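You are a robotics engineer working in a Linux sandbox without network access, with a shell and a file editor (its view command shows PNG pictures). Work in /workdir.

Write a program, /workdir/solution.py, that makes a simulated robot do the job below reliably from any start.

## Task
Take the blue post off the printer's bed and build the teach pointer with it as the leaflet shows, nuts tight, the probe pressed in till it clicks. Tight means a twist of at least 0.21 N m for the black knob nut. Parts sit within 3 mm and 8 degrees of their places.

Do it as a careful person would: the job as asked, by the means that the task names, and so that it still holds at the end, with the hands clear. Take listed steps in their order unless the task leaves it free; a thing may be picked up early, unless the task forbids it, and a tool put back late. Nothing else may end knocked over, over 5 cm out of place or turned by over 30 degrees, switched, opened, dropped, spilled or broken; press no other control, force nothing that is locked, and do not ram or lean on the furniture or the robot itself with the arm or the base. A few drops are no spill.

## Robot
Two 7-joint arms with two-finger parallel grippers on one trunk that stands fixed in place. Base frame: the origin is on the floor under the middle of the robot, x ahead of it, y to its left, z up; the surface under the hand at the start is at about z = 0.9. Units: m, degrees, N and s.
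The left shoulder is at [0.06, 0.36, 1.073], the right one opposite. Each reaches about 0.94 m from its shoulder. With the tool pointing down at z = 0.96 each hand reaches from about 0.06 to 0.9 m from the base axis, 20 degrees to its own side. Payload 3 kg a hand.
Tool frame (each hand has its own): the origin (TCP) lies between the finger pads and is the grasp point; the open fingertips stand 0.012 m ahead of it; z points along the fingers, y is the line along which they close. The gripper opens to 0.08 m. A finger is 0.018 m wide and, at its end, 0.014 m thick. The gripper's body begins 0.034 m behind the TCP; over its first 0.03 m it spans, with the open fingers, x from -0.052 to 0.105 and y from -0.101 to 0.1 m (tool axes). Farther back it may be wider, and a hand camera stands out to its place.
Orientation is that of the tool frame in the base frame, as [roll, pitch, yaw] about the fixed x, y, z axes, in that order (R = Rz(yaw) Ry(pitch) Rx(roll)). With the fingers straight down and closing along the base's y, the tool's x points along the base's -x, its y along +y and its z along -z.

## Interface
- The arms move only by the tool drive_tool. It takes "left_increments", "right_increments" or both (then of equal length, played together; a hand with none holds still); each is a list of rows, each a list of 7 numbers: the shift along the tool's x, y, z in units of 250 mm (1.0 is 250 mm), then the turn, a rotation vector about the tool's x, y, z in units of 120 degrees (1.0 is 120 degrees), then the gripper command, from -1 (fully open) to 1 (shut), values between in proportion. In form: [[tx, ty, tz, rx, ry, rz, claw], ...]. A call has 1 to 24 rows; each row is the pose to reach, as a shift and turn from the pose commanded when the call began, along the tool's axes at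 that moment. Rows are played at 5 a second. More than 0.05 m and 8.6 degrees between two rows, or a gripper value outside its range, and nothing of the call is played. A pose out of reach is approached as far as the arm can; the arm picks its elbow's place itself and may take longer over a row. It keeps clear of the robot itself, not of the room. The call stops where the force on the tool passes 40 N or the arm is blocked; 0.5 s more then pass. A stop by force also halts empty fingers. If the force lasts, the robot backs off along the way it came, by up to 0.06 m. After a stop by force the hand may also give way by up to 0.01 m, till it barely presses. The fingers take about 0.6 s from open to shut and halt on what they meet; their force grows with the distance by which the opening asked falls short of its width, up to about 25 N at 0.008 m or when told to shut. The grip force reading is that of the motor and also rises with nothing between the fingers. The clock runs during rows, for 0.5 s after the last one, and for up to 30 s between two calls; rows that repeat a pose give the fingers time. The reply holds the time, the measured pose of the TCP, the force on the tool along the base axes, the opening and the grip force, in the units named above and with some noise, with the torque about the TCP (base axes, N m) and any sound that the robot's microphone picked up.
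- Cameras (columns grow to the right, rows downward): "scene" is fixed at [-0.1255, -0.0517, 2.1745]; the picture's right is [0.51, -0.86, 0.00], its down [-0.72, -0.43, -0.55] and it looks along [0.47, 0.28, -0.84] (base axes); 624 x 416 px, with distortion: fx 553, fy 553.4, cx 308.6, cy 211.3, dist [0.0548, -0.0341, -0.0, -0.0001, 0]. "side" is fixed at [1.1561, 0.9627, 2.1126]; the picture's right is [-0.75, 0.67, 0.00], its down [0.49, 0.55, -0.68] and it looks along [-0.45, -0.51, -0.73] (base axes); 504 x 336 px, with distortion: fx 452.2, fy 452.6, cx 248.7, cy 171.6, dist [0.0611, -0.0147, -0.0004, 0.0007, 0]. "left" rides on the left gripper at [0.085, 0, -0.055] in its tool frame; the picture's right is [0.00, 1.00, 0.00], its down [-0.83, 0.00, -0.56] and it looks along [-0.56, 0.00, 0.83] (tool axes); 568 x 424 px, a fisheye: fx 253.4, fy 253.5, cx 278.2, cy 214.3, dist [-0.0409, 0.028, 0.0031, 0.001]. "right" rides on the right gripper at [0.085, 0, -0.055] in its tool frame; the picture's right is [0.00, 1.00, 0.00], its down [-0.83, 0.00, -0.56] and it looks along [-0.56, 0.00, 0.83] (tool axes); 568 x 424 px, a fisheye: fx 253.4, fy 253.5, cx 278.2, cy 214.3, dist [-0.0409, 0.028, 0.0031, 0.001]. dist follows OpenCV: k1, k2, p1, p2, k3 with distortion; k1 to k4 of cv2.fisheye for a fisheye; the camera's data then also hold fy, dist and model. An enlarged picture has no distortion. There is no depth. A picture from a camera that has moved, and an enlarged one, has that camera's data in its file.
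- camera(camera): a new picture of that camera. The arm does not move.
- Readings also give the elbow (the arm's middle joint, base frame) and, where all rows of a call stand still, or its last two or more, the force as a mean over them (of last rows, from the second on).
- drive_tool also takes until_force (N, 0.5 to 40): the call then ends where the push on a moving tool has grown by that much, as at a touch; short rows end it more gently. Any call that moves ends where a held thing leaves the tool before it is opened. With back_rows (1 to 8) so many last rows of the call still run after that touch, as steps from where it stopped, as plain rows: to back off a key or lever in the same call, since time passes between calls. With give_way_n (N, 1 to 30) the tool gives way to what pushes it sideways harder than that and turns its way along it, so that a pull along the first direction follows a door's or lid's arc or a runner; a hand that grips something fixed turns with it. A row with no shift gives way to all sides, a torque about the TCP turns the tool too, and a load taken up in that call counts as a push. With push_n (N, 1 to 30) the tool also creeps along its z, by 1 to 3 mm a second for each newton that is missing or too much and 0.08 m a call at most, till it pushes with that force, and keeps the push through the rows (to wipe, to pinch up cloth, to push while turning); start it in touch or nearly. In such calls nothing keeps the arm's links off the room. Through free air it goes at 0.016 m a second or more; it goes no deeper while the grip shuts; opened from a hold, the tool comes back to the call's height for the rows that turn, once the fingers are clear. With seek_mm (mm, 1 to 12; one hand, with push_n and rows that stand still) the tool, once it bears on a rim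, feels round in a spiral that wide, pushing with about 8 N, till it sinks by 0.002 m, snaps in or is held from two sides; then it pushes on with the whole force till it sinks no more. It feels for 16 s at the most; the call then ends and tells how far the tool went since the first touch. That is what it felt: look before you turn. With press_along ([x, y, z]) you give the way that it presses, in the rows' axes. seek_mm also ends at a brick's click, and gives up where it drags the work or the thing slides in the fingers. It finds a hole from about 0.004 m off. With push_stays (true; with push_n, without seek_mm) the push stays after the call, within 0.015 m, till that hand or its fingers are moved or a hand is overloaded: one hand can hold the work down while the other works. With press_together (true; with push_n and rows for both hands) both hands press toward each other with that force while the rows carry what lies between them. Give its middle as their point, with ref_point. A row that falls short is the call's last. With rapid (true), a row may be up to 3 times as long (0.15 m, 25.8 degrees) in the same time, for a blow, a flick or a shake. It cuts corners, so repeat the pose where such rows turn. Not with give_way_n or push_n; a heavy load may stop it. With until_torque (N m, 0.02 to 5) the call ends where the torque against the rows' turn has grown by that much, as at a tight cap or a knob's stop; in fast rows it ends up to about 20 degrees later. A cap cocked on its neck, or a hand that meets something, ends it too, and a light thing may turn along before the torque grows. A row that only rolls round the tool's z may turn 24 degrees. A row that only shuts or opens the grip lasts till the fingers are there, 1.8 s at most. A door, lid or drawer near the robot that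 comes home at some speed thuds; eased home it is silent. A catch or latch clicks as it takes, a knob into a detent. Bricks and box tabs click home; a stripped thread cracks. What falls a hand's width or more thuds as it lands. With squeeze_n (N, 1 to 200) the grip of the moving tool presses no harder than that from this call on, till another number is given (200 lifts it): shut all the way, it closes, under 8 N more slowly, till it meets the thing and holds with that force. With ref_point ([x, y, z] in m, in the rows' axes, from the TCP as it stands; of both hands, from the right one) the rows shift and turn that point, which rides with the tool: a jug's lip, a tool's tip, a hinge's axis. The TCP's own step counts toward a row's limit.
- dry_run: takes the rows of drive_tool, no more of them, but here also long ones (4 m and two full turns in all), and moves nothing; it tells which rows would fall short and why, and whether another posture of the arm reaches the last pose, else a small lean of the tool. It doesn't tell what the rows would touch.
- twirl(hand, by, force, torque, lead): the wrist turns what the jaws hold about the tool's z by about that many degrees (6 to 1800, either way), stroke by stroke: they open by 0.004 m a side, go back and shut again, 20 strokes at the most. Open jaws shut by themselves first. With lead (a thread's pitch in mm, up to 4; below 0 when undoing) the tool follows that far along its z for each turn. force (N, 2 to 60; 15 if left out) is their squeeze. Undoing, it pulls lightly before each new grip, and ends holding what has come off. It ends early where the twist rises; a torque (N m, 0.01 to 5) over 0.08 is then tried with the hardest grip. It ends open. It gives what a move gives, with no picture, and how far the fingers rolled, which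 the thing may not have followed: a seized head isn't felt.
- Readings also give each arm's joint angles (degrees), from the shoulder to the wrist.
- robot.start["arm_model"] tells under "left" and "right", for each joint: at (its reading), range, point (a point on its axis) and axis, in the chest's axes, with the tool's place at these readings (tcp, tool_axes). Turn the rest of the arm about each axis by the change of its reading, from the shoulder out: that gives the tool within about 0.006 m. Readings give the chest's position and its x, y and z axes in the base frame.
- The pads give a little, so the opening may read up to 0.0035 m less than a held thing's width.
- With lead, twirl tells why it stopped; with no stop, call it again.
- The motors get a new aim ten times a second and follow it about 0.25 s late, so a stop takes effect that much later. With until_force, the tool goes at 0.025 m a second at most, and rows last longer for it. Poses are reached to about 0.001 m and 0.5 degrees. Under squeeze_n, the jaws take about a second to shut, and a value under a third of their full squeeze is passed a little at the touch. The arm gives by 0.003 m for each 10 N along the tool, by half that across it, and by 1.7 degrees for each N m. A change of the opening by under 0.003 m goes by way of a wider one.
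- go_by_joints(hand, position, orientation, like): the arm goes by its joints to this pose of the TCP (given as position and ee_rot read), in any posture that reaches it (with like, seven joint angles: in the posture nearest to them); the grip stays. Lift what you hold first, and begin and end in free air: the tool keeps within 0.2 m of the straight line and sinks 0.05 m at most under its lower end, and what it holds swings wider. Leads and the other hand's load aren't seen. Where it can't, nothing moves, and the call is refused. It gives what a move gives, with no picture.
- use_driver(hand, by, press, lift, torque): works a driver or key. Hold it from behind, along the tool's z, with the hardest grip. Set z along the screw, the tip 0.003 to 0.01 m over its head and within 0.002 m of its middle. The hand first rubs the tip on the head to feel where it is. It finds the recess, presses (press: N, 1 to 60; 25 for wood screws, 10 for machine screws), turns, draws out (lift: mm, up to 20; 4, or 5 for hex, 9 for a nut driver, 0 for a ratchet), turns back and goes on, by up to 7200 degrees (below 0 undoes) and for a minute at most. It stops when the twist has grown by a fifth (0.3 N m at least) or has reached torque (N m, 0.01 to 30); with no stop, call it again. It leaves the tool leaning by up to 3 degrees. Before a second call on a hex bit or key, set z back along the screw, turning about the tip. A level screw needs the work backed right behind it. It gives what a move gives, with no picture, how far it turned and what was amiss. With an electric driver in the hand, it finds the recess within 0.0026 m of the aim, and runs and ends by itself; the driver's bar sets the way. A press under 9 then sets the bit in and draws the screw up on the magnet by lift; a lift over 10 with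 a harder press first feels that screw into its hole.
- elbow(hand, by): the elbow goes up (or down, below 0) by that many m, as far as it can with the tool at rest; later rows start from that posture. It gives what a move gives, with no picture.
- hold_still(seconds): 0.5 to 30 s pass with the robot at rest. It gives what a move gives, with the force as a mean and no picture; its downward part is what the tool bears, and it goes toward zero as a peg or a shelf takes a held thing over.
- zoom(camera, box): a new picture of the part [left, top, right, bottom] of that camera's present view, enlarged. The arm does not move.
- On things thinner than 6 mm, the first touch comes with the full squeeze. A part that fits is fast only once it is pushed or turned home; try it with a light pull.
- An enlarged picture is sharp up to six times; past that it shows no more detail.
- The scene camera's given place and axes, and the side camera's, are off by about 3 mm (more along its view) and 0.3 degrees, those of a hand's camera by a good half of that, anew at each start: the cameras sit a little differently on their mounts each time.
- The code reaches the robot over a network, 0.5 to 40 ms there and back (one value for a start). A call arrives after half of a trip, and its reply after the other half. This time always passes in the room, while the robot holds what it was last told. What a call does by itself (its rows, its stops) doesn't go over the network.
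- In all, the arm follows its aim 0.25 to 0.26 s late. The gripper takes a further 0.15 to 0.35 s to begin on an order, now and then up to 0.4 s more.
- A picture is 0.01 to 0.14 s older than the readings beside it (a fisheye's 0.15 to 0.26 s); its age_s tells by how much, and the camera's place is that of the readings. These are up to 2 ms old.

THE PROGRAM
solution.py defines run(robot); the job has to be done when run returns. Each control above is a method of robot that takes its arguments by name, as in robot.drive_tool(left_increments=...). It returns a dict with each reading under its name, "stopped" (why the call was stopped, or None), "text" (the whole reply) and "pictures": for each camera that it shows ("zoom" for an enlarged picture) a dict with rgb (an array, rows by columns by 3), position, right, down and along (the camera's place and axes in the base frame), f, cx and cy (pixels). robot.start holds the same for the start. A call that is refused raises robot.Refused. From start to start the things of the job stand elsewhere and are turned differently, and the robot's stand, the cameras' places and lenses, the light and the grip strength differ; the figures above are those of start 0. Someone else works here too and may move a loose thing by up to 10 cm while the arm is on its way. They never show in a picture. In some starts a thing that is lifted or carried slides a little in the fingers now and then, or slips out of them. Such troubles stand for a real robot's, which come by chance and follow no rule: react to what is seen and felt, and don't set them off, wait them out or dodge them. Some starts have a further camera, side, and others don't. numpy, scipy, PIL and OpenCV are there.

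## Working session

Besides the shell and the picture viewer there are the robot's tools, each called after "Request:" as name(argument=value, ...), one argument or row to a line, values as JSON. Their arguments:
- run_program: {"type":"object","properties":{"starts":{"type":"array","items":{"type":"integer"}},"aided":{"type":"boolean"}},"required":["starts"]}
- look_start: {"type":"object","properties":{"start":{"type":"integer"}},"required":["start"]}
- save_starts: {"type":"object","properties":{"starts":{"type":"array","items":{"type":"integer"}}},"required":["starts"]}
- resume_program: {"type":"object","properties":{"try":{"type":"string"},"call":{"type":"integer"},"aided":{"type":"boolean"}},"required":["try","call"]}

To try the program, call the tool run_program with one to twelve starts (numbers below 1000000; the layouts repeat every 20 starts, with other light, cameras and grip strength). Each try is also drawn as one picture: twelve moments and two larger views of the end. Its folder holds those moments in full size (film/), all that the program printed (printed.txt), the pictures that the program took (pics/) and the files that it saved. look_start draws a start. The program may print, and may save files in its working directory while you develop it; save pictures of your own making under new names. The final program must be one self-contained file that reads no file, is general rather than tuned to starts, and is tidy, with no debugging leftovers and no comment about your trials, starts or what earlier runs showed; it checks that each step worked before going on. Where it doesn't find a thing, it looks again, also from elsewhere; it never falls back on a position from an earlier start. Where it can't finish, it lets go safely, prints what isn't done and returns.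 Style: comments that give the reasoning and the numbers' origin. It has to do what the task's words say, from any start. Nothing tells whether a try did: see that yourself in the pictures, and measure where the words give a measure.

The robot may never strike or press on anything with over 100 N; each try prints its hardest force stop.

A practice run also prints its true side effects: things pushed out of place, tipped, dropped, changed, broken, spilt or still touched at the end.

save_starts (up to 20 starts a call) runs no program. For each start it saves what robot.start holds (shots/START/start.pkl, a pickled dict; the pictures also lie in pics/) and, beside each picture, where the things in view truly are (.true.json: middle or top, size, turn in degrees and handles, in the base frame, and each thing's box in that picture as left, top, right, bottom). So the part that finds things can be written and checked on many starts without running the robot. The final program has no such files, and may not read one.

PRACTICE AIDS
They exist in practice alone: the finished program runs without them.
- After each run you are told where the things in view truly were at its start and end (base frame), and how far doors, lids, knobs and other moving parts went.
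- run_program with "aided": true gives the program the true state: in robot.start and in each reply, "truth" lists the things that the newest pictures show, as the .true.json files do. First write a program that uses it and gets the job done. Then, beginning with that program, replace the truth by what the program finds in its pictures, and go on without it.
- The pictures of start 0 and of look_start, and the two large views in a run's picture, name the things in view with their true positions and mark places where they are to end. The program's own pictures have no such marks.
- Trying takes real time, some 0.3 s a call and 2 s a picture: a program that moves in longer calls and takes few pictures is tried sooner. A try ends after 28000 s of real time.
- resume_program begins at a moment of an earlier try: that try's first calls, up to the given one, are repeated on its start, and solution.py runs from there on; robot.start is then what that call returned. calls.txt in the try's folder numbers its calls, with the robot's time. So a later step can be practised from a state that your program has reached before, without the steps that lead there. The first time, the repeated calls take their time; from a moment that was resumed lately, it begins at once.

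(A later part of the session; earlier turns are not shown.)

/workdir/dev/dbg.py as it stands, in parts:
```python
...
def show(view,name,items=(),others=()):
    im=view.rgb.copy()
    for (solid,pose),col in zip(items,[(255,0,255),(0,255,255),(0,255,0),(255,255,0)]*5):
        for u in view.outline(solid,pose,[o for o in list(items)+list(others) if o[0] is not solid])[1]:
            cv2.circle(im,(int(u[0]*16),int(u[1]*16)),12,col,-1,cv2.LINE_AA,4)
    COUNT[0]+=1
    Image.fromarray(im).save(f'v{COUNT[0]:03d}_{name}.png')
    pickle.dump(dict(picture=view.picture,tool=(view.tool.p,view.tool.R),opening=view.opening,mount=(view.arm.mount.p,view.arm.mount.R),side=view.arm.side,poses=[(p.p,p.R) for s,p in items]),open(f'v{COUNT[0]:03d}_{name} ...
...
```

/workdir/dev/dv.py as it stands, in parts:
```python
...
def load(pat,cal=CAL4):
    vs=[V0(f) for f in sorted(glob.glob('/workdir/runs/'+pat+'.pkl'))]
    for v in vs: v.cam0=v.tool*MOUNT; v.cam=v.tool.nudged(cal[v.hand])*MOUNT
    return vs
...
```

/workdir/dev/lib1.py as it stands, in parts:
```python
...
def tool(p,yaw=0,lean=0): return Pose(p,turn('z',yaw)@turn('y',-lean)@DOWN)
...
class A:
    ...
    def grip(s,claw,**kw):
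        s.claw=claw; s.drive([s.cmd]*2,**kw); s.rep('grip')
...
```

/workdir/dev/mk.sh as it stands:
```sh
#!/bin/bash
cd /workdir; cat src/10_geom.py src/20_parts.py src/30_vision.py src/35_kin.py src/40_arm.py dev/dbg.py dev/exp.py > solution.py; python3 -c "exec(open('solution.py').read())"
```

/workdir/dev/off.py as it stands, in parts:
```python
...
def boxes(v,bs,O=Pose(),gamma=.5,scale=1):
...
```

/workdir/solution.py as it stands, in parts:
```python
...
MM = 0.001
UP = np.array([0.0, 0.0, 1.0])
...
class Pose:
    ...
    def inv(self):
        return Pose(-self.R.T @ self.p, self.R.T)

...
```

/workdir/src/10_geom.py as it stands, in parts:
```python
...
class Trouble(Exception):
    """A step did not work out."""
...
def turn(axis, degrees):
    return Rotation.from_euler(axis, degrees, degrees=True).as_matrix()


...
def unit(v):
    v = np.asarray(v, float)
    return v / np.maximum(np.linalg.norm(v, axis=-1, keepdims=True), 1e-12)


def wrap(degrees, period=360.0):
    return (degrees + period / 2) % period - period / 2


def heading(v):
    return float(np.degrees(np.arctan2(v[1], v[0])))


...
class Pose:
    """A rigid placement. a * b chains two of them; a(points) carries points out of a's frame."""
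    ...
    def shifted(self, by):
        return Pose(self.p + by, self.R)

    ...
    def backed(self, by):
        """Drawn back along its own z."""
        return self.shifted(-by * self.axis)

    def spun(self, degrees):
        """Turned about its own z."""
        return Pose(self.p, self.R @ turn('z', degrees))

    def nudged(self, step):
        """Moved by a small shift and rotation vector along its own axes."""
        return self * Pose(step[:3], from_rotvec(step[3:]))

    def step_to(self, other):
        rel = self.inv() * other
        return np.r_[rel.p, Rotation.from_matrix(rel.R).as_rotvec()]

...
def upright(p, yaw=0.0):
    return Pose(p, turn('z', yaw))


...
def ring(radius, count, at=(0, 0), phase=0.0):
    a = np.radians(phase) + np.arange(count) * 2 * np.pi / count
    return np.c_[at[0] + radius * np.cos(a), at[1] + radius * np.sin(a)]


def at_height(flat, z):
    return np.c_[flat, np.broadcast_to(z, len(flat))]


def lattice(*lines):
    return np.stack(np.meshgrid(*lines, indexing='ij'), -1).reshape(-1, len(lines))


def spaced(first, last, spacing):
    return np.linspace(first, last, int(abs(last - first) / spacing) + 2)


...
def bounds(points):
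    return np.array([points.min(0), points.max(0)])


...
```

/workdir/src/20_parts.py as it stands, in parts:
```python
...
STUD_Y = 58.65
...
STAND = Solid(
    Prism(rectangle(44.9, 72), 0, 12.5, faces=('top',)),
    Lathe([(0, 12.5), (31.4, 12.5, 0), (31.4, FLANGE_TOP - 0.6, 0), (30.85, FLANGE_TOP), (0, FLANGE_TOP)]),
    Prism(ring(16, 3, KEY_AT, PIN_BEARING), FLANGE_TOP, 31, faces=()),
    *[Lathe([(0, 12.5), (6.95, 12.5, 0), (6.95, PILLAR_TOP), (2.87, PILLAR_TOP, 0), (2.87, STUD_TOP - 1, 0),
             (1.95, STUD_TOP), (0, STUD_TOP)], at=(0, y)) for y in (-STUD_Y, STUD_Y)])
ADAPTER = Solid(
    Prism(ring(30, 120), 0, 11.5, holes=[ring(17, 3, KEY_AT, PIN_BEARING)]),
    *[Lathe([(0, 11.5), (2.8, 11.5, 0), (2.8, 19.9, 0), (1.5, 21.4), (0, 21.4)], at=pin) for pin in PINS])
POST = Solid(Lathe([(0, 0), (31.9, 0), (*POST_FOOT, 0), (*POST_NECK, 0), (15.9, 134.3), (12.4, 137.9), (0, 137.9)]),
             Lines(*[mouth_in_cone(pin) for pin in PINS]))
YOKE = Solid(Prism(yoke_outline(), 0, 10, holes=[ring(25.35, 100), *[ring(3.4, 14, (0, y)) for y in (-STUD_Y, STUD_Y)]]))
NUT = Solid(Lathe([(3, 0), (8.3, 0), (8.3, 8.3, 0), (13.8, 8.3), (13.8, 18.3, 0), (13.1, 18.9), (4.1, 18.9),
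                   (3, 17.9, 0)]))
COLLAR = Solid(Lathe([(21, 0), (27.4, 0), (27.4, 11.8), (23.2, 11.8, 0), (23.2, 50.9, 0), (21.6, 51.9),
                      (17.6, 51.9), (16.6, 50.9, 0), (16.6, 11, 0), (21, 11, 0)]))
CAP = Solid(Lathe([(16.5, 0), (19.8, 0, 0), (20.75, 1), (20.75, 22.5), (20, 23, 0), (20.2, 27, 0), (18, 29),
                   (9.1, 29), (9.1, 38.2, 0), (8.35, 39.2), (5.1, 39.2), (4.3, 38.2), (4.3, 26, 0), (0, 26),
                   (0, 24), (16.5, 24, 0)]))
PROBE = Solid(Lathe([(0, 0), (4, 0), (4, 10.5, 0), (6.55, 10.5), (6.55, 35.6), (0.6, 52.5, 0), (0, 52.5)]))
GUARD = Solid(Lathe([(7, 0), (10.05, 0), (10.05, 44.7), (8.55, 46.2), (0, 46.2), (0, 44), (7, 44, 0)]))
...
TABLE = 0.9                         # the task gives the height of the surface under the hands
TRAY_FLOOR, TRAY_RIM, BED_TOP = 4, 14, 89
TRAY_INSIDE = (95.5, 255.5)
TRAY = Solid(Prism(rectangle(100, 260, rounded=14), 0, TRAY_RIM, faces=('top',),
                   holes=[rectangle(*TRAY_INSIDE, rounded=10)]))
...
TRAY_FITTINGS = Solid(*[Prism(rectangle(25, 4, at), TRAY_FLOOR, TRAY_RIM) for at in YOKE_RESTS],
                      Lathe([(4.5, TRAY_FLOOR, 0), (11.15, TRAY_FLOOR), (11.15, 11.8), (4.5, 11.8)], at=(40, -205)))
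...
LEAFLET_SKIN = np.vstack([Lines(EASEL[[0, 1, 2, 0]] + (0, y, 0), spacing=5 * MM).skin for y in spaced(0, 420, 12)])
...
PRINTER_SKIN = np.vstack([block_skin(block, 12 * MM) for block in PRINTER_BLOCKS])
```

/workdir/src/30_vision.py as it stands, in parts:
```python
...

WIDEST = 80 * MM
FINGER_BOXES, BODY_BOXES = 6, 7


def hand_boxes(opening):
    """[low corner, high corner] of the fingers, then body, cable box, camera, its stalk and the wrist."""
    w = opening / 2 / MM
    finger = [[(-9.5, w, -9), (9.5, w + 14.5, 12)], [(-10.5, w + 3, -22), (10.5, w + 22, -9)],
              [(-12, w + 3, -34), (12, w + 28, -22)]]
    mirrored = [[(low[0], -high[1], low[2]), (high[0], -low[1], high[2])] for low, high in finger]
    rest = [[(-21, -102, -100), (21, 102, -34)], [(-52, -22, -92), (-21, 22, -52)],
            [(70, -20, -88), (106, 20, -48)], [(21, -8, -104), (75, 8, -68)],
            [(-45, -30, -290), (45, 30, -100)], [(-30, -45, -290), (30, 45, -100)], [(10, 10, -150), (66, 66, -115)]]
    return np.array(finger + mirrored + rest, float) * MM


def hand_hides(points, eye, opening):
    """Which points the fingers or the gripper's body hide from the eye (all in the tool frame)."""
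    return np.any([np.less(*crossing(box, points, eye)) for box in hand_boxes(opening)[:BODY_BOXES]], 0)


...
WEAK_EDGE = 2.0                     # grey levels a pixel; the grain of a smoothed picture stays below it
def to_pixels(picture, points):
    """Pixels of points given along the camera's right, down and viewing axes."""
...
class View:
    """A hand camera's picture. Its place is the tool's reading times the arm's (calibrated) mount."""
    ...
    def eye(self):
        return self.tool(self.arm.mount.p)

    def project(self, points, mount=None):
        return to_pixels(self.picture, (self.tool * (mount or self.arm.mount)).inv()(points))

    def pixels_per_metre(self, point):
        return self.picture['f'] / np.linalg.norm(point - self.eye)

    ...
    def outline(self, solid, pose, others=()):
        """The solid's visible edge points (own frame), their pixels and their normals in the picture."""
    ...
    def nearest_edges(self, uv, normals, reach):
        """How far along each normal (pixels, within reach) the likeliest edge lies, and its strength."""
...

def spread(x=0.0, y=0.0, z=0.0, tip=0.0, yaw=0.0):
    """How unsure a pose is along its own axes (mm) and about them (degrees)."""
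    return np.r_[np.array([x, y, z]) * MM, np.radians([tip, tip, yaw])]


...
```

```bash
cd /workdir; python3 - <<'E'
s=open('src/30_vision.py').read()
i=s.index('def spread(')
s=s[:i]+'''def spread(x=0.0, y=0.0, z=0.0, about_x=0.0, about_y=0.0, about_z=0.0):
    """How unsure a pose is along three axes (mm) and about them (degrees)."""
    return np.r_[np.array([x, y, z]) * MM, np.radians([about_x, about_y, about_z])]


def sweep(views, solid, starts, reach, step, others, directions):
    """Slide each start pose in the directions, within reach, to where most edges show. Gives (score, pose), best first."""
    line = np.arange(-round(reach / step), round(reach / step) + 1) * step
    shifts = lattice(*[line] * len(directions)) @ directions
    results = []
    for start in starts:
        total, count = np.zeros(len(shifts)), 0
        for view in views:
            points, _, normals = view.outline(solid, start, others)
            every = len(points) // 160 + 1
            uv = np.clip(np.round(view.project(start(points[::every]) + shifts[:, None])), 0, view.size - 1).astype(int)
            bins = np.round(np.arctan2(normals[::every, 1], normals[::every, 0]) * 12 / np.pi).astype(int) % 12
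            response = view.response(step * view.pixels_per_metre(start.p))
            total += every * response[bins, uv[..., 1], uv[..., 0]].sum(1)
            count += len(points)
        results.append((total.max() / max(count, 40), start.shifted(shifts[total.argmax()])))
    return sorted(results, key=lambda result: -result[0])


def fit(views, solid, pose, unsure, reach=2 * MM, others=(), axes=np.eye(3), mount_unsure=spread()):
    """Pull the solid's edges onto those in the pictures. Gives the share of edges that match, and the pose.

    unsure counts along the axes, through the solid's middle. With mount_unsure, the mount of the camera
    that took the pictures is corrected along with the pose.
    """
    frame = Pose(pose(solid.middle), axes)
    in_frame, mounts = frame.inv() * pose, [view.arm.mount for view in views]
    unsure = np.r_[unsure, mount_unsure]
    free = np.flatnonzero(unsure)
    change = np.zeros(12)
    for reach in np.r_[np.geomspace(reach, 0.5 * MM, 6), 0.4 * MM, 0.4 * MM]:
        trials = change + np.eye(12)[free] * 1e-6
        slopes, gaps, trust, matched = [], [], [], []
        for view, mount in zip(views, mounts):
            points, uv, normals = view.outline(solid, pose, others)
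            if len(points) < 8:
                continue
            scale = view.pixels_per_metre(frame.p)
            offsets, strength = view.nearest_edges(uv, normals, max(2.0, reach * scale))
            moved = np.array([view.project(frame.nudged(t[:6])(in_frame(points)), mount.nudged(t[6:])) for t in trials])
            slopes.append(((moved - uv) * normals).sum(2).T / 1e-6 / scale)
            gaps.append(offsets / scale)
            trust.append(np.where(strength > WEAK_EDGE / 2, strength / (strength + WEAK_EDGE), 0))
            matched.append((strength > WEAK_EDGE / 2) & (np.abs(offsets) < max(1.0, 0.3 * MM * scale)))
        if not gaps:
            return 0.0, pose
        slopes, gaps, trust = np.vstack(slopes), np.concatenate(gaps), np.concatenate(trust)
        step = np.zeros(len(free))
        for _ in range(8):
            # Neighbouring edge points err together, so each counts as no better than 1 mm.
            weighted = slopes.T * trust / (1 + ((gaps - slopes @ step) / (reach / 3)) ** 2) / MM ** 2
            step = np.linalg.solve(weighted @ slopes + np.diag(unsure[free] ** -2.0),
                                   weighted @ gaps - change[free] / unsure[free] ** 2)
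        change[free] += step
        pose = frame.nudged(change[:6]) * in_frame
        for view, mount in zip(views, mounts):
            view.arm.mount = mount.nudged(change[6:])
    return float(np.concatenate(matched).mean()), pose


def best_fit(views, solid, starts, reach, step, unsure, others=(), axes=np.eye(3), tries=2):
    """Sweep along the most unsure axes, then fit the most promising starts. Gives the best (share, pose)."""
    swept = sweep(views, solid, starts, reach, step, others, axes.T[unsure[:3] == unsure[:3].max()])
    return max((fit(views, solid, pose, unsure, 1.2 * step, others, axes) for _, pose in swept[:tries]),
               key=lambda found: found[0])
'''
s=s.replace("FINGER_BOXES, BODY_BOXES = 6, 7\n","")
s=s.replace('''def hand_boxes(opening):
    """[low corner, high corner] of the fingers, then body, cable box, camera, its stalk and the wrist."""
    w = opening / 2 / MM
    finger = [[(-9.5, w, -9), (9.5, w + 14.5, 12)], [(-10.5, w + 3, -22), (10.5, w + 22, -9)],
              [(-12, w + 3, -34), (12, w + 28, -22)]]
    mirrored = [[(low[0], -high[1], low[2]), (high[0], -low[1], high[2])] for low, high in finger]
    rest = [[(-21, -102, -100), (21, 102, -34)], [(-52, -22, -92), (-21, 22, -52)],
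            [(70, -20, -88), (106, 20, -48)], [(21, -8, -104), (75, 8, -68)],
            [(-45, -30, -290), (45, 30, -100)], [(-30, -45, -290), (30, 45, -100)], [(10, 10, -150), (66, 66, -115)]]
    return np.array(finger + mirrored + rest, float) * MM
''','''BULK = np.array([
    [(-21, -102, -100), (21, 102, -34)], [(-52, -22, -92), (-21, 22, -52)],      # the body and its cable box
    [(70, -20, -88), (106, 20, -48)], [(21, -8, -104), (75, 8, -68)],            # the camera and its stalk
    [(-45, -30, -290), (45, 30, -100)], [(-30, -45, -290), (30, 45, -100)],      # the wrist
    [(10, 10, -150), (66, 66, -115)]]) * MM


def finger_boxes(opening):
    """Low and high corners of the fingers, which get thicker toward the body."""
    w = opening / 2 / MM
    finger = [[(-9.5, w, -9), (9.5, w + 14.5, 12)], [(-10.5, w + 3, -22), (10.5, w + 22, -9)],
              [(-12, w + 3, -34), (12, w + 28, -22)]]
    mirrored = [[(low[0], -high[1], low[2]), (high[0], -low[1], high[2])] for low, high in finger]
    return np.array(finger + mirrored) * MM
''').replace("WIDEST = 80 * MM\n\n\nBULK","WIDEST = 80 * MM\nBULK")
s=s.replace("for box in hand_boxes(opening)[:BODY_BOXES]], 0)","for box in [*finger_boxes(opening), BULK[0]]], 0)")
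open('src/30_vision.py','w').write(s)
E
cat > src/35_kin.py <<'E'


# ---------------------------------------------------------------- an arm's joints

class Chain:
    """The seven joints as robot.start describes them. Works on many postures at once (radians)."""

    # Kept from the ends of each joint's range; more where the elbow stretches or the wrist folds back.
    MARGINS = np.radians([(5, 5, 5, 16, 5, 5, 5), (-5, -5, -5, -5, -5, -44, -5)])
    SEEDS = np.radians([(0, 0, swivel, 110, twist, 70, 0) for swivel, twist in [(0, 0), (0, 70), (0, -70), (40, 0), (-40, 0)]])

    def __init__(self, start, side):
        model = start['arm_model'][side]
        chest = Pose(start['chest position'], np.array(start['chest axes']).T)
        self.zero = np.radians(model['at'])
        self.low, self.high = np.radians(model['range']).T + self.MARGINS
        self.points, self.axes = chest(model['point']), unit(np.array(model['axis']) @ chest.R.T)
        self.tool = chest * Pose(model['tcp'], Rotation.from_matrix(np.array(model['tool_axes']).T).as_matrix())

    def forward(self, q):
        """For postures q (n x 7): each joint's point and axis, and the tool's place and axes."""
        R, shift = np.tile(np.eye(3), (len(q), 1, 1)), np.zeros((len(q), 3))
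        points, axes = [], []
        for point, axis, angle in zip(self.points, self.axes, (q - self.zero).T):
            points.append(R @ point + shift)
            axes.append(R @ axis)
            cross = np.cross(np.eye(3), axis)
            R = R @ (np.eye(3) + np.multiply.outer(np.sin(angle), cross) + np.multiply.outer(1 - np.cos(angle), cross @ cross))
            shift = points[-1] - R @ point
        return np.stack(points, 1), np.stack(axes, 1), R @ self.tool.p + shift, R @ self.tool.R

    def solve(self, q, tools, rounds=10, swivel=None):
        """Postures near q for the tool poses, and which of them get there. The spare freedom leans toward swivel."""
        p, R = np.array([tool.p for tool in tools]), np.array([tool.R for tool in tools])
        q = np.broadcast_to(q, (len(p), 7))
        for i in range(rounds):
            points, axes, tcp, frame = self.forward(q)
            error = np.c_[p - tcp, 0.3 * Rotation.from_matrix(R @ frame.transpose(0, 2, 1)).as_rotvec()]
            J = np.concatenate([np.cross(axes, tcp[:, None] - points), 0.3 * axes], 2).transpose(0, 2, 1)
            pull = np.zeros_like(q)
            if swivel is not None and i < rounds - 5:
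                pull[:, 2] = 0.6 * (swivel - q[:, 2])
            damped = J @ J.transpose(0, 2, 1) + 1e-4 * np.eye(6)
            step = pull + (J.transpose(0, 2, 1) @ np.linalg.solve(damped, error[..., None] - J @ pull[..., None]))[..., 0]
            q = np.clip(q + step / np.maximum(1, np.abs(step).max(1, keepdims=True) / 0.4), self.low, self.high)
        return q, np.linalg.norm(error, axis=1) < 1.5 * MM

    def postures(self, tools):
        """For each tool pose in turn, one posture from each seed, and which of them get there."""
        q = np.tile(self.SEEDS, (len(tools), 1))
        tools = [tool for tool in tools for _ in self.SEEDS]
        swivel = q[:, 2].copy()
        bearing = np.radians([heading(tool.backed(0.2).p - self.points[0]) for tool in tools])
        q[:, 0] = np.clip(bearing * np.sign(self.axes[0, 2]) - swivel, self.low[0], self.high[0])
        # The last joint takes up the turn about its own axis beforehand, within its range.
        _, axes, _, frame = self.forward(q)
        left = Rotation.from_matrix(np.array([tool.R for tool in tools]) @ frame.transpose(0, 2, 1)).as_quat()
        middle = (self.low[6] + self.high[6]) / 2
        q[:, 6] = middle + wrap(2 * np.arctan2((left[:, :3] * axes[:, 6]).sum(1), left[:, 3]) - middle, 2 * np.pi)
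        return self.solve(q, tools, 18, swivel)

    def strain(self, q):
        """A cost for postures: 1 for each joint at its margin, fading out 35 degrees from it, and a little for twists."""
        slack = np.minimum(q - self.low, self.high - q) / np.radians(35)
        return (np.maximum(1 - slack, 0) ** 2).sum(1) + 0.15 * (q[:, [2, 4]] ** 2).sum(1)

    def link_middles(self, q):
        """Middles of balls of LINK_RADIUS that cover the elbow, the forearm and the wrist."""
        points, axes, _, _ = self.forward(q)
        elbow, wrist, across = points[:, 3], points[:, 4], 0.04 * axes[:, 5]
        return np.stack([*np.linspace(elbow, wrist, 6), wrist + across, wrist - across], 1)


LINK_RADIUS = 0.07
E
cat > src/40_arm.py <<'E'


# ---------------------------------------------------------------- an arm

FINGERS_DOWN = np.diag([-1.0, 1.0, -1.0])


def tool_pose(p, yaw=0.0, lean=0.0):
    """Fingers down, the camera looking toward yaw; lean swings the fingertips that way too."""
    return Pose(p, turn('z', yaw) @ turn('y', -lean) @ FINGERS_DOWN)


def line(start, end, pace, spin=7.5):
    """Poses from after start to end, at most pace and spin (degrees) apart."""
    step = start.step_to(end)
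    count = int(max(np.linalg.norm(step[:3]) / pace, np.degrees(np.linalg.norm(step[3:])) / spin)) + 1
    return [start.nudged(step * (k + 1) / count) for k in range(count)]


class Arm:
    """One arm with its hand and camera. load is the part in the fingers, held its pose in the tool frame."""

    def __init__(self, robot, side):
        self.robot, self.side, self.reply = robot, side, robot.start
        self.chain = Chain(robot.start, side)
        self.lens = robot.start['pictures'][side]
        axes = np.c_[self.lens['right'], self.lens['down'], self.lens['along']]
        self.mount = self.pose.inv() * Pose(self.lens['position'], Rotation.from_matrix(axes).as_matrix())
        self.aim, self.claw = self.pose, -1.0
        self.load = self.held = None

    def reading(self, name):
        return self.reply[f'{self.side}_{name}']

    @property
    def pose(self):
        return Pose(self.reading('position'), Rotation.from_euler('xyz', self.reading('ee_rot'), degrees=True).as_matrix())

    @property
    def opening(self):
        return self.reading('gripper_width')

    @property
    def force(self):
        return np.array(self.reading('wrist_force'))

    @property
    def joints(self):
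        return np.radians(self.reading('joint angles'))

    def call(self, control, aim=None, **arguments):
        """Run one of the robot's controls that is to end at aim. Raises Trouble where the load is lost on the way."""
        try:
            self.reply = control(**arguments)
        except self.robot.Refused as refusal:
            raise Trouble(f'the {self.side} arm refused: {refusal}') from None
        self.aim = self.pose if 'is now the measured one' in self.reply['text'] else aim or self.aim
        if self.load and ('left the tool' in (self.reply['stopped'] or '') or self.opening < 0.4 * self.load.width):
            part, self.load, self.aim = self.load, None, self.pose
            part.last_seen = self.pose(self.held(part.solid.middle))
            raise Trouble(f'the {part.name} slipped out of the fingers')
        return self.reply['stopped']

    def play(self, poses, **options):
        """Run through the poses. Gives why the arm stopped early, if it did.

        Rows count from the commanded pose, which is not among the readings, so aim keeps track of it.
        """
        for i in range(0, len(poses), 24):
            first, batch = self.aim, poses[i:i + 24]
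            rows = [np.r_[step[:3] / 0.25, np.degrees(step[3:]) / 120, self.claw].tolist() for step in map(first.step_to, batch)]
            if self.call(self.robot.drive_tool, batch[-1], **{f'{self.side}_increments': rows}, **options):
                if self.aim is batch[-1]:
                    # The command then lies on the way, as far along as the tool got.
                    way = [pose for a, b in zip([first, *batch], batch) for pose in line(a, b, 0.2 * MM, 0.2)]
                    self.aim = min([first, *way], key=lambda pose: np.linalg.norm(pose.step_to(self.pose) * [1, 1, 1, 0.1, 0.1, 0.1]))
                break
        return self.reply['stopped']

    def confirm_arrival(self, target):
        step = self.pose.step_to(target)
        if self.reply['stopped'] or np.linalg.norm(step[:3]) > 6 * MM or np.degrees(np.linalg.norm(step[3:])) > 2.5:
            self.aim = self.pose
            raise Trouble(f'the {self.side} arm did not get to {np.round(target.p, 3)}: {self.reply["stopped"]}')

    def move(self, *targets, pace=20 * MM):
        """Straight through free air."""
        self.play([pose for a, b in zip([self.aim, *targets], targets) for pose in line(a, b, pace)] + [targets[-1]])
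        self.confirm_arrival(targets[-1])

    def feel(self, target, force, pace=4 * MM):
        """Straight and slowly, till the push grows by force. Gives whether it did."""
        return bool(self.play(line(self.aim, target, pace, 3.0), until_force=force))

    def swing_to(self, target, posture):
        """By the joints, into the posture."""
        with warnings.catch_warnings():
            warnings.simplefilter('ignore')         # of a level tool's many Euler angles, any will do
            angles = Rotation.from_matrix(target.R).as_euler('xyz', degrees=True)
        self.call(self.robot.go_by_joints, target, hand=self.side, position=target.p.tolist(),
                  orientation=angles.tolist(), like=np.degrees(posture).tolist())
        self.confirm_arrival(target)

    def set_opening(self, width):
        self.claw = float(np.clip(1 - 2 * width / WIDEST, -1, 1))
        self.play([self.aim] * 2)

    def settle(self):
        """Let the arm come to rest, and the camera's picture (up to 0.26 s old) catch up."""
        self.call(self.robot.hold_still, seconds=0.5)

    def look(self):
        return View(self.robot.camera(camera=self.side)['pictures'][self.side], self)

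    def zoom(self, points, margin=8 * MM):
        """An enlarged picture that frames the points."""
        seen = (self.pose * self.mount).inv()(np.atleast_2d(points))
        uv = to_pixels(self.lens, seen)
        size = np.array(self.lens['rgb'].shape[1::-1])
        half = np.ptp(uv, axis=0).max() / 2 + margin * self.lens['f'] / np.linalg.norm(seen, axis=1).min()
        half = np.clip(half, size[0] / 12, 0.45 * size[1])     # sharp up to six times
        middle = np.clip((uv.min(0) + uv.max(0)) / 2, half, size - 1 - half)
        box = [int(v) for v in np.r_[middle - half, middle + half]]
        return View(self.robot.zoom(camera=self.side, box=box)['pictures']['zoom'], self)

    def viewpoint(self, target, distance, yaw, elevation, off_middle=12):
        """The tool pose from which the camera sees target at that distance, heading and angle below level.

        The camera looks 56 degrees below level with the fingers straight down. The target is put off the
        picture's middle (degrees), away from the fingers.
        """
        R = tool_pose((0, 0, 0), yaw, 56 + off_middle - elevation).R
        sight = turn('z', yaw) @ turn('y', elevation) @ [1, 0, 0]
        return Pose(target - distance * sight - R @ self.mount.p, R)
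E
sed -n 1,30p src/30_vision.py
```

```text
# ---------------------------------------------------------------- the hand, as boxes in the tool frame

WIDEST = 80 * MM
BULK = np.array([
    [(-21, -102, -100), (21, 102, -34)], [(-52, -22, -92), (-21, 22, -52)],      # the body and its cable box
    [(70, -20, -88), (106, 20, -48)], [(21, -8, -104), (75, 8, -68)],            # the camera and its stalk
    [(-45, -30, -290), (45, 30, -100)], [(-30, -45, -290), (30, 45, -100)],      # the wrist
    [(10, 10, -150), (66, 66, -115)]]) * MM


def finger_boxes(opening):
    """Low and high corners of the fingers, which get thicker toward the body."""
    w = opening / 2 / MM
    finger = [[(-9.5, w, -9), (9.5, w + 14.5, 12)], [(-10.5, w + 3, -22), (10.5, w + 22, -9)],
              [(-12, w + 3, -34), (12, w + 28, -22)]]
    mirrored = [[(low[0], -high[1], low[2]), (high[0], -low[1], high[2])] for low, high in finger]
    return np.array(finger + mirrored) * MM


def hand_hides(points, eye, opening):
    """Which points the fingers or the gripper's body hide from the eye (all in the tool frame)."""
    return np.any([np.less(*crossing(box, points, eye)) for box in [*finger_boxes(opening), BULK[0]]], 0)


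# Where the dark pads meet the light fingers when these are wide open: a mark to calibrate a hand's camera on.
SEAMS = Solid(Lines(*[[(9, side * 49.9, -4), (9, side * 49.9, 8)] for side in (1, -1)],
                    *[[(8, side * 48.4, -5.7), (-8, side * 48.4, -5.7)] for side in (1, -1)], spacing=0.5 * MM))
```

```bash
cd /workdir; sed -i 's/self.load = self.held = None/self.load = self.held = self.width = None/; s/self.opening < 0.4 \* self.load.width/self.opening < 0.4 * self.width/; s/load is the part in the fingers, held its pose in the tool frame."""/load is the part in the fingers, held its pose in the tool frame, width the grip'"'"'s."""/' src/40_arm.py
cat > src/50_room.py <<'E'


# ---------------------------------------------------------------- the parts, and ways to hold them

Grip = namedtuple('Grip', 'cost tool width')        # tool: the tool's pose in the part's frame

PAD = np.array([(-9, -40, -6), (9, 40, 12)]) * MM   # what lies between the pads
FINGER_PLAY = 9 * MM                # the fingers come and go this much wider than the part
APPROACH = 45 * MM                  # from this far back the camera sees the part past the fingers
FAR = 25 * MM                       # more room than this is no better
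LEANS = (0, 10, -10, 20, -20, 33, -33, 45, -45, 57, -57, 68, -68, 90, -90, 123, -123, 135, -135, 147, -147, 180)


def box_gap(points, boxes):
    """From the boxes to the nearest of the points (3 x n), counted along their axes, up to FAR."""
    low, high = boxes[:, 0].min(0) - FAR, boxes[:, 1].max(0) + FAR
    points = points[:, ((points > low[:, None]) & (points < high[:, None])).all(0)]
    return np.maximum(boxes[:, 0, :, None] - points, points - boxes[:, 1, :, None]).max(1).min(initial=FAR)


def grips_across(solid, width, band, heights, spins=(0,)):
    """Grips across a round band (width, and from and to which height, in mm) of a solid, at any lean.

    The pads touch the band along a line. The longer it is, the better the part is kept from tipping.
    """
    touched = np.outer(np.arange(*band, 0.5) + 0.25, UP) * MM
    hand = np.concatenate([finger_boxes(width * MM + FINGER_PLAY), BULK])
    grips = []
    for (rank, height), back, lean in itertools.product(enumerate(heights), (2.5, 5, 7.5, 10.5, 13), LEANS):
        tool = tool_pose(height * MM * UP, spins[0], lean).backed(back * MM)
        on_pad = tool.inv()(touched)
        length = 0.5 * ((on_pad > PAD[0]) & (on_pad < PAD[1])).all(1).sum()
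        if length >= 6 and box_gap(tool.inv()(solid.skin).T, hand) > 3 * MM:
            cost = 6 / length + 0.04 * back + 0.15 * rank
            grips += [Grip(cost, upright((0, 0, 0), spin - spins[0]) * tool, width * MM) for spin in spins]
    return grips


class Part:
    """A part of the kit.

    seats: where it belongs in the stand's frame (mm). base: the part that guides it there (None: the stand).
    entry: how far it slides on that (mm). period: the turn after which it looks the same (15 stands for round).
    rests: the tilts at which it can lie still. colour: its hue in degrees, or a word for those without one.
    """

    def __init__(self, name, solid, colour, grips, seats, base, entry, period=15, rests=(0, 90, 180)):
        self.name, self.solid, self.colour, self.base = name, solid, colour, base
        self.grips = sorted(grips, key=lambda grip: grip.cost)
        self.seats, self.entry, self.period, self.rests = np.array(seats) * MM, entry * MM, period, rests
        self.pose = self.last_seen = None
        self.failed_grips = []

    def alike(self, pose):
        """The poses that are as good as this one, since the part looks the same in them."""
        return [pose.spun(spin) for spin in range(0, 360, self.period)]

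    def resting(self, at, yaw, tilt):
        """Its pose on the floor, with its middle over the point at."""
        R = turn('z', yaw) @ turn('y', tilt)
        return Pose(at - np.r_[(R @ self.solid.middle)[:2], (self.solid.skin @ R[2]).min()], R)


def kit():
    """The parts in the leaflet's order."""
    adapter = Part('pin adapter', ADAPTER, 22, grips_across(ADAPTER, 60, (0, 11.5), (6, 9), range(0, 360, 15)),
                   [(0, 0, 26)], None, 6, period=360)
    post = Part('blue post', POST, 197, grips_across(POST, 32, (52, 134), (115, 96, 68), range(0, 120, 15)),
                [(0, 0, 38)], adapter, 9.5, period=120, rests=(0, 98))
    # The yoke goes down over the whole post, so for that it is held by one end, the hand leaning away.
    by_the_end = [Grip(1.5 + 0.03 * lean, tool_pose(np.array([0, 66, 5]) * MM, -90, lean).backed(2 * MM), 27 * MM) for lean in (8, 12, 17)]
    yoke = Part('yoke', YOKE, 50, grips_across(YOKE, 59, (0, 10), (5,), (90,)) + by_the_end,
                [(0, 0, 68)], None, 108, period=180, rests=(0,))
    nut_grips = grips_across(NUT, 28, (8.3, 18.6), (13.5, 16.5))
    nuts = [Part('knob nut', NUT, 'black', nut_grips, [(0, -STUD_Y, 78), (0, STUD_Y, 78)], None, 6.8,
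                 rests=(0, 50, 90, 180)) for _ in range(2)]
    collar = Part('collar', COLLAR, 'white', grips_across(COLLAR, 46.5, (12, 51), (32, 42, 48)),
                  [(0, 0, 78)], post, 98, rests=(0, 96, 180))
    cap = Part('cap', CAP, 140, grips_across(CAP, 41.5, (1, 22.5), (12, 17)), [(0, 0, 152)], post, 24)
    probe = Part('probe', PROBE, 'grey', grips_across(PROBE, 13, (10.5, 35.6), (24, 30, 16)),
                 [(0, 0, 181)], cap, 10.3, rests=(0, 90))
    guard = Part('guard', GUARD, 3, grips_across(GUARD, 20, (0, 44.7), (24, 36, 12)), [(0, 0, 191)], probe, 42.5)
    return [adapter, post, yoke, *nuts, collar, cap, probe, guard]


# ---------------------------------------------------------------- the bench, and room to move over it

class Bench:
    """What is known of where things are. A part that is held, or lost, has no pose."""

    def __init__(self, arms):
        self.tray = self.stand = self.leaflet = self.bed = None
        self.parts = kit()
        # The arms' own columns, which get wider at the shoulder, stand close to the table's edge.
        self.columns = np.vstack([arm.chain.points[0] + at_height(ring(0.09 if z < -0.07 else 0.13, 60), z)
                                  for arm in arms for z in spaced(-0.18, 0.08, 12 * MM)])

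    def things(self, *without):
        """The tray and what is on and round it, as (solid, pose)."""
        return [(TRAY, self.tray), (TRAY_FITTINGS, self.tray), (STAND, self.stand),
                *[(part.solid, part.pose) for part in self.parts if part.pose and part not in without]]

    def skin(self, *without):
        return np.vstack([self.columns, self.leaflet(LEAFLET_SKIN), self.bed(PRINTER_SKIN),
                          *[pose(solid.skin) for solid, pose in self.things(*without)]])

    def on_tray(self, points):
        return (np.abs(self.tray.inv()(points)[..., :2]) < np.array(TRAY_INSIDE) * MM).all(-1)

    def floor(self, points):
        """The height of the tray's floor or the table under the points."""
        return TABLE + TRAY_FLOOR * MM * self.on_tray(points)

    def clutter(self, points):
        """The height up to which there may be things unknown: flat tools round the tray, cups farther to the side."""
        aside = np.abs(self.tray.inv()(points)[..., 1]) > 0.47
        return TABLE + np.where(self.on_tray(points), TRAY_FLOOR + 3, np.where(aside, 120, 24)) * MM


Way = namedtuple('Way', 'cost arm stops posture')   # stops: (tool pose, opening), joined by straight lines

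# The least gaps, to things and to the floor: at a grip, for a look, and in a swing (over any small part).
ROOM_TO_GRIP = np.array([1.5, 0.8]) * MM
ROOM_TO_LOOK = np.array([20, 50]) * MM
ROOM_TO_SWING = np.array([15, 58]) * MM


class Space:
    """What one arm has to keep off, as a cloud of points."""

    CORNERS = lattice([0, 1], [0, 1], [0, 1])

    def __init__(self, bench, arm, *without):
        self.bench, self.arm = bench, arm
        points = bench.skin(*without)
        self.tree, self.points = cKDTree(points, balanced_tree=False), np.ascontiguousarray(points.T, np.float32)

    def gaps(self, tool, opening, load=()):
        """From the hand, and the box of its load, to the nearest thing and down to the floor."""
        fingers = np.array([*finger_boxes(opening), *load])
        points = tool.R.T.astype(np.float32) @ self.points - (tool.R.T @ tool.p).astype(np.float32)[:, None]
        low, high = (tool(boxes[:, self.CORNERS, range(3)].reshape(-1, 3)) for boxes in (fingers, BULK))
        return np.array([min(box_gap(points, fingers), box_gap(points, BULK) - 3 * MM),
                         min((low[:, 2] - self.bench.floor(low)).min(), (high[:, 2] - self.bench.clutter(high)).min())])

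    def strain(self, postures, reached):
        """The cost of postures; endless for those that miss their pose or put the forearm into something."""
        gaps = self.tree.query(self.arm.chain.link_middles(postures), distance_upper_bound=0.12)[0].min(1) - LINK_RADIUS
        return np.where(reached & (gaps > 5 * MM), self.arm.chain.strain(postures) + 10 * MM / np.maximum(gaps, MM), np.inf)

    def crowding(self, stops, least):
        """A cost for how narrow the way is; endless where it has less room than least."""
        between = [(pose, opening) for (a, _), (b, opening) in zip(stops, stops[1:]) for pose in line(a, b, 15 * MM, 8)[:-1]]
        narrowest = np.full(2, FAR)
        for pose, opening in stops[1:] + stops[:1] + between:
            narrowest = np.minimum(narrowest, self.gaps(pose, opening))
            if (narrowest < least).any():
                return np.inf
        return float(np.sum([4 * MM, 0.6 * MM] / narrowest))

    def easiest(self, options, least=ROOM_TO_GRIP, bound=np.inf):
        """Of the options (cost, stops), the Way that costs least with strain and crowding. None if none is under bound."""
        options = [option for option in options if option[0] < bound]
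        if not options:
            return None
        chain, best = self.arm.chain, None
        postures, reached = chain.postures([stops[0][0] for _, stops in options])
        costs = self.strain(postures, reached) + 0.05 * np.abs(postures - self.arm.joints).max(1)
        costs = costs.reshape(len(options), -1) + [[cost] for cost, _ in options]
        postures = postures.reshape(len(options), -1, 7)[range(len(options)), costs.argmin(1)]
        for cost, i in sorted(zip(costs.min(1), itertools.count())):
            if cost >= bound:
                break
            stops = options[i][1]
            cost += self.crowding(stops, least)
            if cost < bound:
                strains = self.strain(*chain.solve(postures[i], [tool for tool, _ in stops]))
                cost += strains.max() - min(strains[0], 1e3)
                if cost < bound:
                    bound, best = cost, Way(cost, self.arm, stops, postures[i])
        return best

    def exits(self, tool, posture, load):
        """Straight ways into open space, first back toward the robot and then up: (cost, poses, posture at the end)."""
        backs, ups = np.arange(13) * 20 * MM, np.arange(16) * 20 * MM
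        tools = [tool.shifted(shift) for shift in lattice(-backs, [0], ups)]
        postures, reached = self.arm.chain.solve(posture, tools)
        gaps = np.array([self.gaps(pose, self.arm.opening, load) for pose in tools])
        # Where the way begins in a narrow place, it only must not get narrower.
        free = (gaps >= np.minimum(gaps[0] - 1.5 * MM, 5 * MM)).all(1) & np.isfinite(self.strain(postures, reached))
        free = np.r_[True, free[1:]].reshape(len(backs), -1)
        free[:, 0] = np.logical_and.accumulate(free[:, 0])
        free = np.logical_and.accumulate(free, 1) & (gaps >= ROOM_TO_SWING).all(1).reshape(free.shape)
        return [(3 * backs[i] + ups[j], [tools[i * len(ups)], tools[i * len(ups) + j]], postures[i * len(ups) + j])
                for i, j in np.argwhere(free) if i % 2 == 0 and j % 2 == 0]

    def can_swing(self, first, last, load):
        """Whether the way by the joints between two postures is clear, and one that go_by_joints takes."""
        postures = np.linspace(first, last, int(np.abs(last - first).max() / np.radians(2)) + 2)
        _, _, p, R = self.arm.chain.forward(postures)
        off_line = np.linalg.norm(p - np.linspace(p[0], p[-1], len(p)), axis=1).max()
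        if off_line > 0.19 or p[:, 2].min() < min(p[0, 2], p[-1, 2]) - 0.04 or np.isinf(self.strain(postures, True)).any():
            return False
        coarse_first = sorted(range(1, len(p) - 1), key=lambda i: -(i & -i))
        return all((self.gaps(Pose(p[i], R[i]), self.arm.opening, load) >= ROOM_TO_SWING).all() for i in coarse_first)

    def route(self, way):
        """To the way's first stop: the poses out of here, those that lead in there, and the posture to swing to between."""
        arm = self.arm
        load = [bounds(arm.held(arm.load.solid.skin))] if arm.load else []
        pairs = itertools.product(self.exits(arm.aim, arm.joints, load), self.exits(way.stops[0][0], way.posture, load))
        for (_, out, first), (_, back_in, last) in sorted(pairs, key=lambda pair: pair[0][0] + pair[1][0])[:1500]:
            if self.can_swing(first, last, load):
                return out, [*back_in[::-1], way.stops[0][0]], last
        raise Trouble(f'the {arm.side} arm has no clear way to {np.round(way.stops[0][0].p, 3)}')
E
cat > /tmp/a.py <<'E'
exec(open('dev/off.py').read())
t=time.time(); K=kit(); print(time.time()-t)
for p in K: print(p.name,len(p.grips),len(p.solid.skin),[(round(g.cost,2),round(g.tool.p[2]*1000,1),round(180-g.tool.tilt)) for g in p.grips[:4]])
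print(len(PRINTER_SKIN),len(LEAFLET_SKIN),len(TRAY.skin),len(STAND.skin))
E
python3 /tmp/a.py
```

```text
1.6122627258300781
pin adapter 4128 1227 [(np.float64(0.62), np.float64(8.5), 0), (np.float64(0.62), np.float64(8.5), 0), (np.float64(0.62), np.float64(8.5), 0), (np.float64(0.62), np.float64(8.5), 0)]
blue post 1112 2960 [(np.float64(0.34), np.float64(116.8), 45), (np.float64(0.34), np.float64(116.8), 45), (np.float64(0.34), np.float64(116.8), 45), (np.float64(0.34), np.float64(116.8), 45)]
yoke 57 1540 [(np.float64(0.7), np.float64(7.5), 0), (np.float64(0.7), np.float64(7.5), 10), (np.float64(0.7), np.float64(7.5), 10), (np.float64(0.7), np.float64(7.3), 20)]
knob nut 172 476 [(np.float64(0.67), np.float64(16.0), 0), (np.float64(0.67), np.float64(16.0), 10), (np.float64(0.67), np.float64(16.0), 10), (np.float64(0.67), np.float64(15.8), 20)]
knob nut 172 476 [(np.float64(0.67), np.float64(16.0), 0), (np.float64(0.67), np.float64(16.0), 10), (np.float64(0.67), np.float64(16.0), 10), (np.float64(0.67), np.float64(15.8), 20)]
collar 201 2288 [(np.float64(0.34), np.float64(33.8), 45), (np.float64(0.34), np.float64(33.8), 45), (np.float64(0.38), np.float64(34.1), 33), (np.float64(0.38), np.float64(34.1), 33)]
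cap 203 1612 [(np.float64(0.38), np.float64(13.8), 45), (np.float64(0.38), np.float64(13.8), 45), (np.float64(0.38), np.float64(10.2), 135), (np.float64(0.38), np.float64(10.2), 135)]
probe 296 372 [(np.float64(0.34), np.float64(25.8), 45), (np.float64(0.34), np.float64(25.8), 45), (np.float64(0.35), np.float64(22.2), 135), (np.float64(0.35), np.float64(22.2), 135)]
guard 315 752 [(np.float64(0.34), np.float64(25.8), 45), (np.float64(0.34), np.float64(25.8), 45), (np.float64(0.34), np.float64(22.2), 135), (np.float64(0.34), np.float64(22.2), 135)]
15742 5587 6470 6150
```

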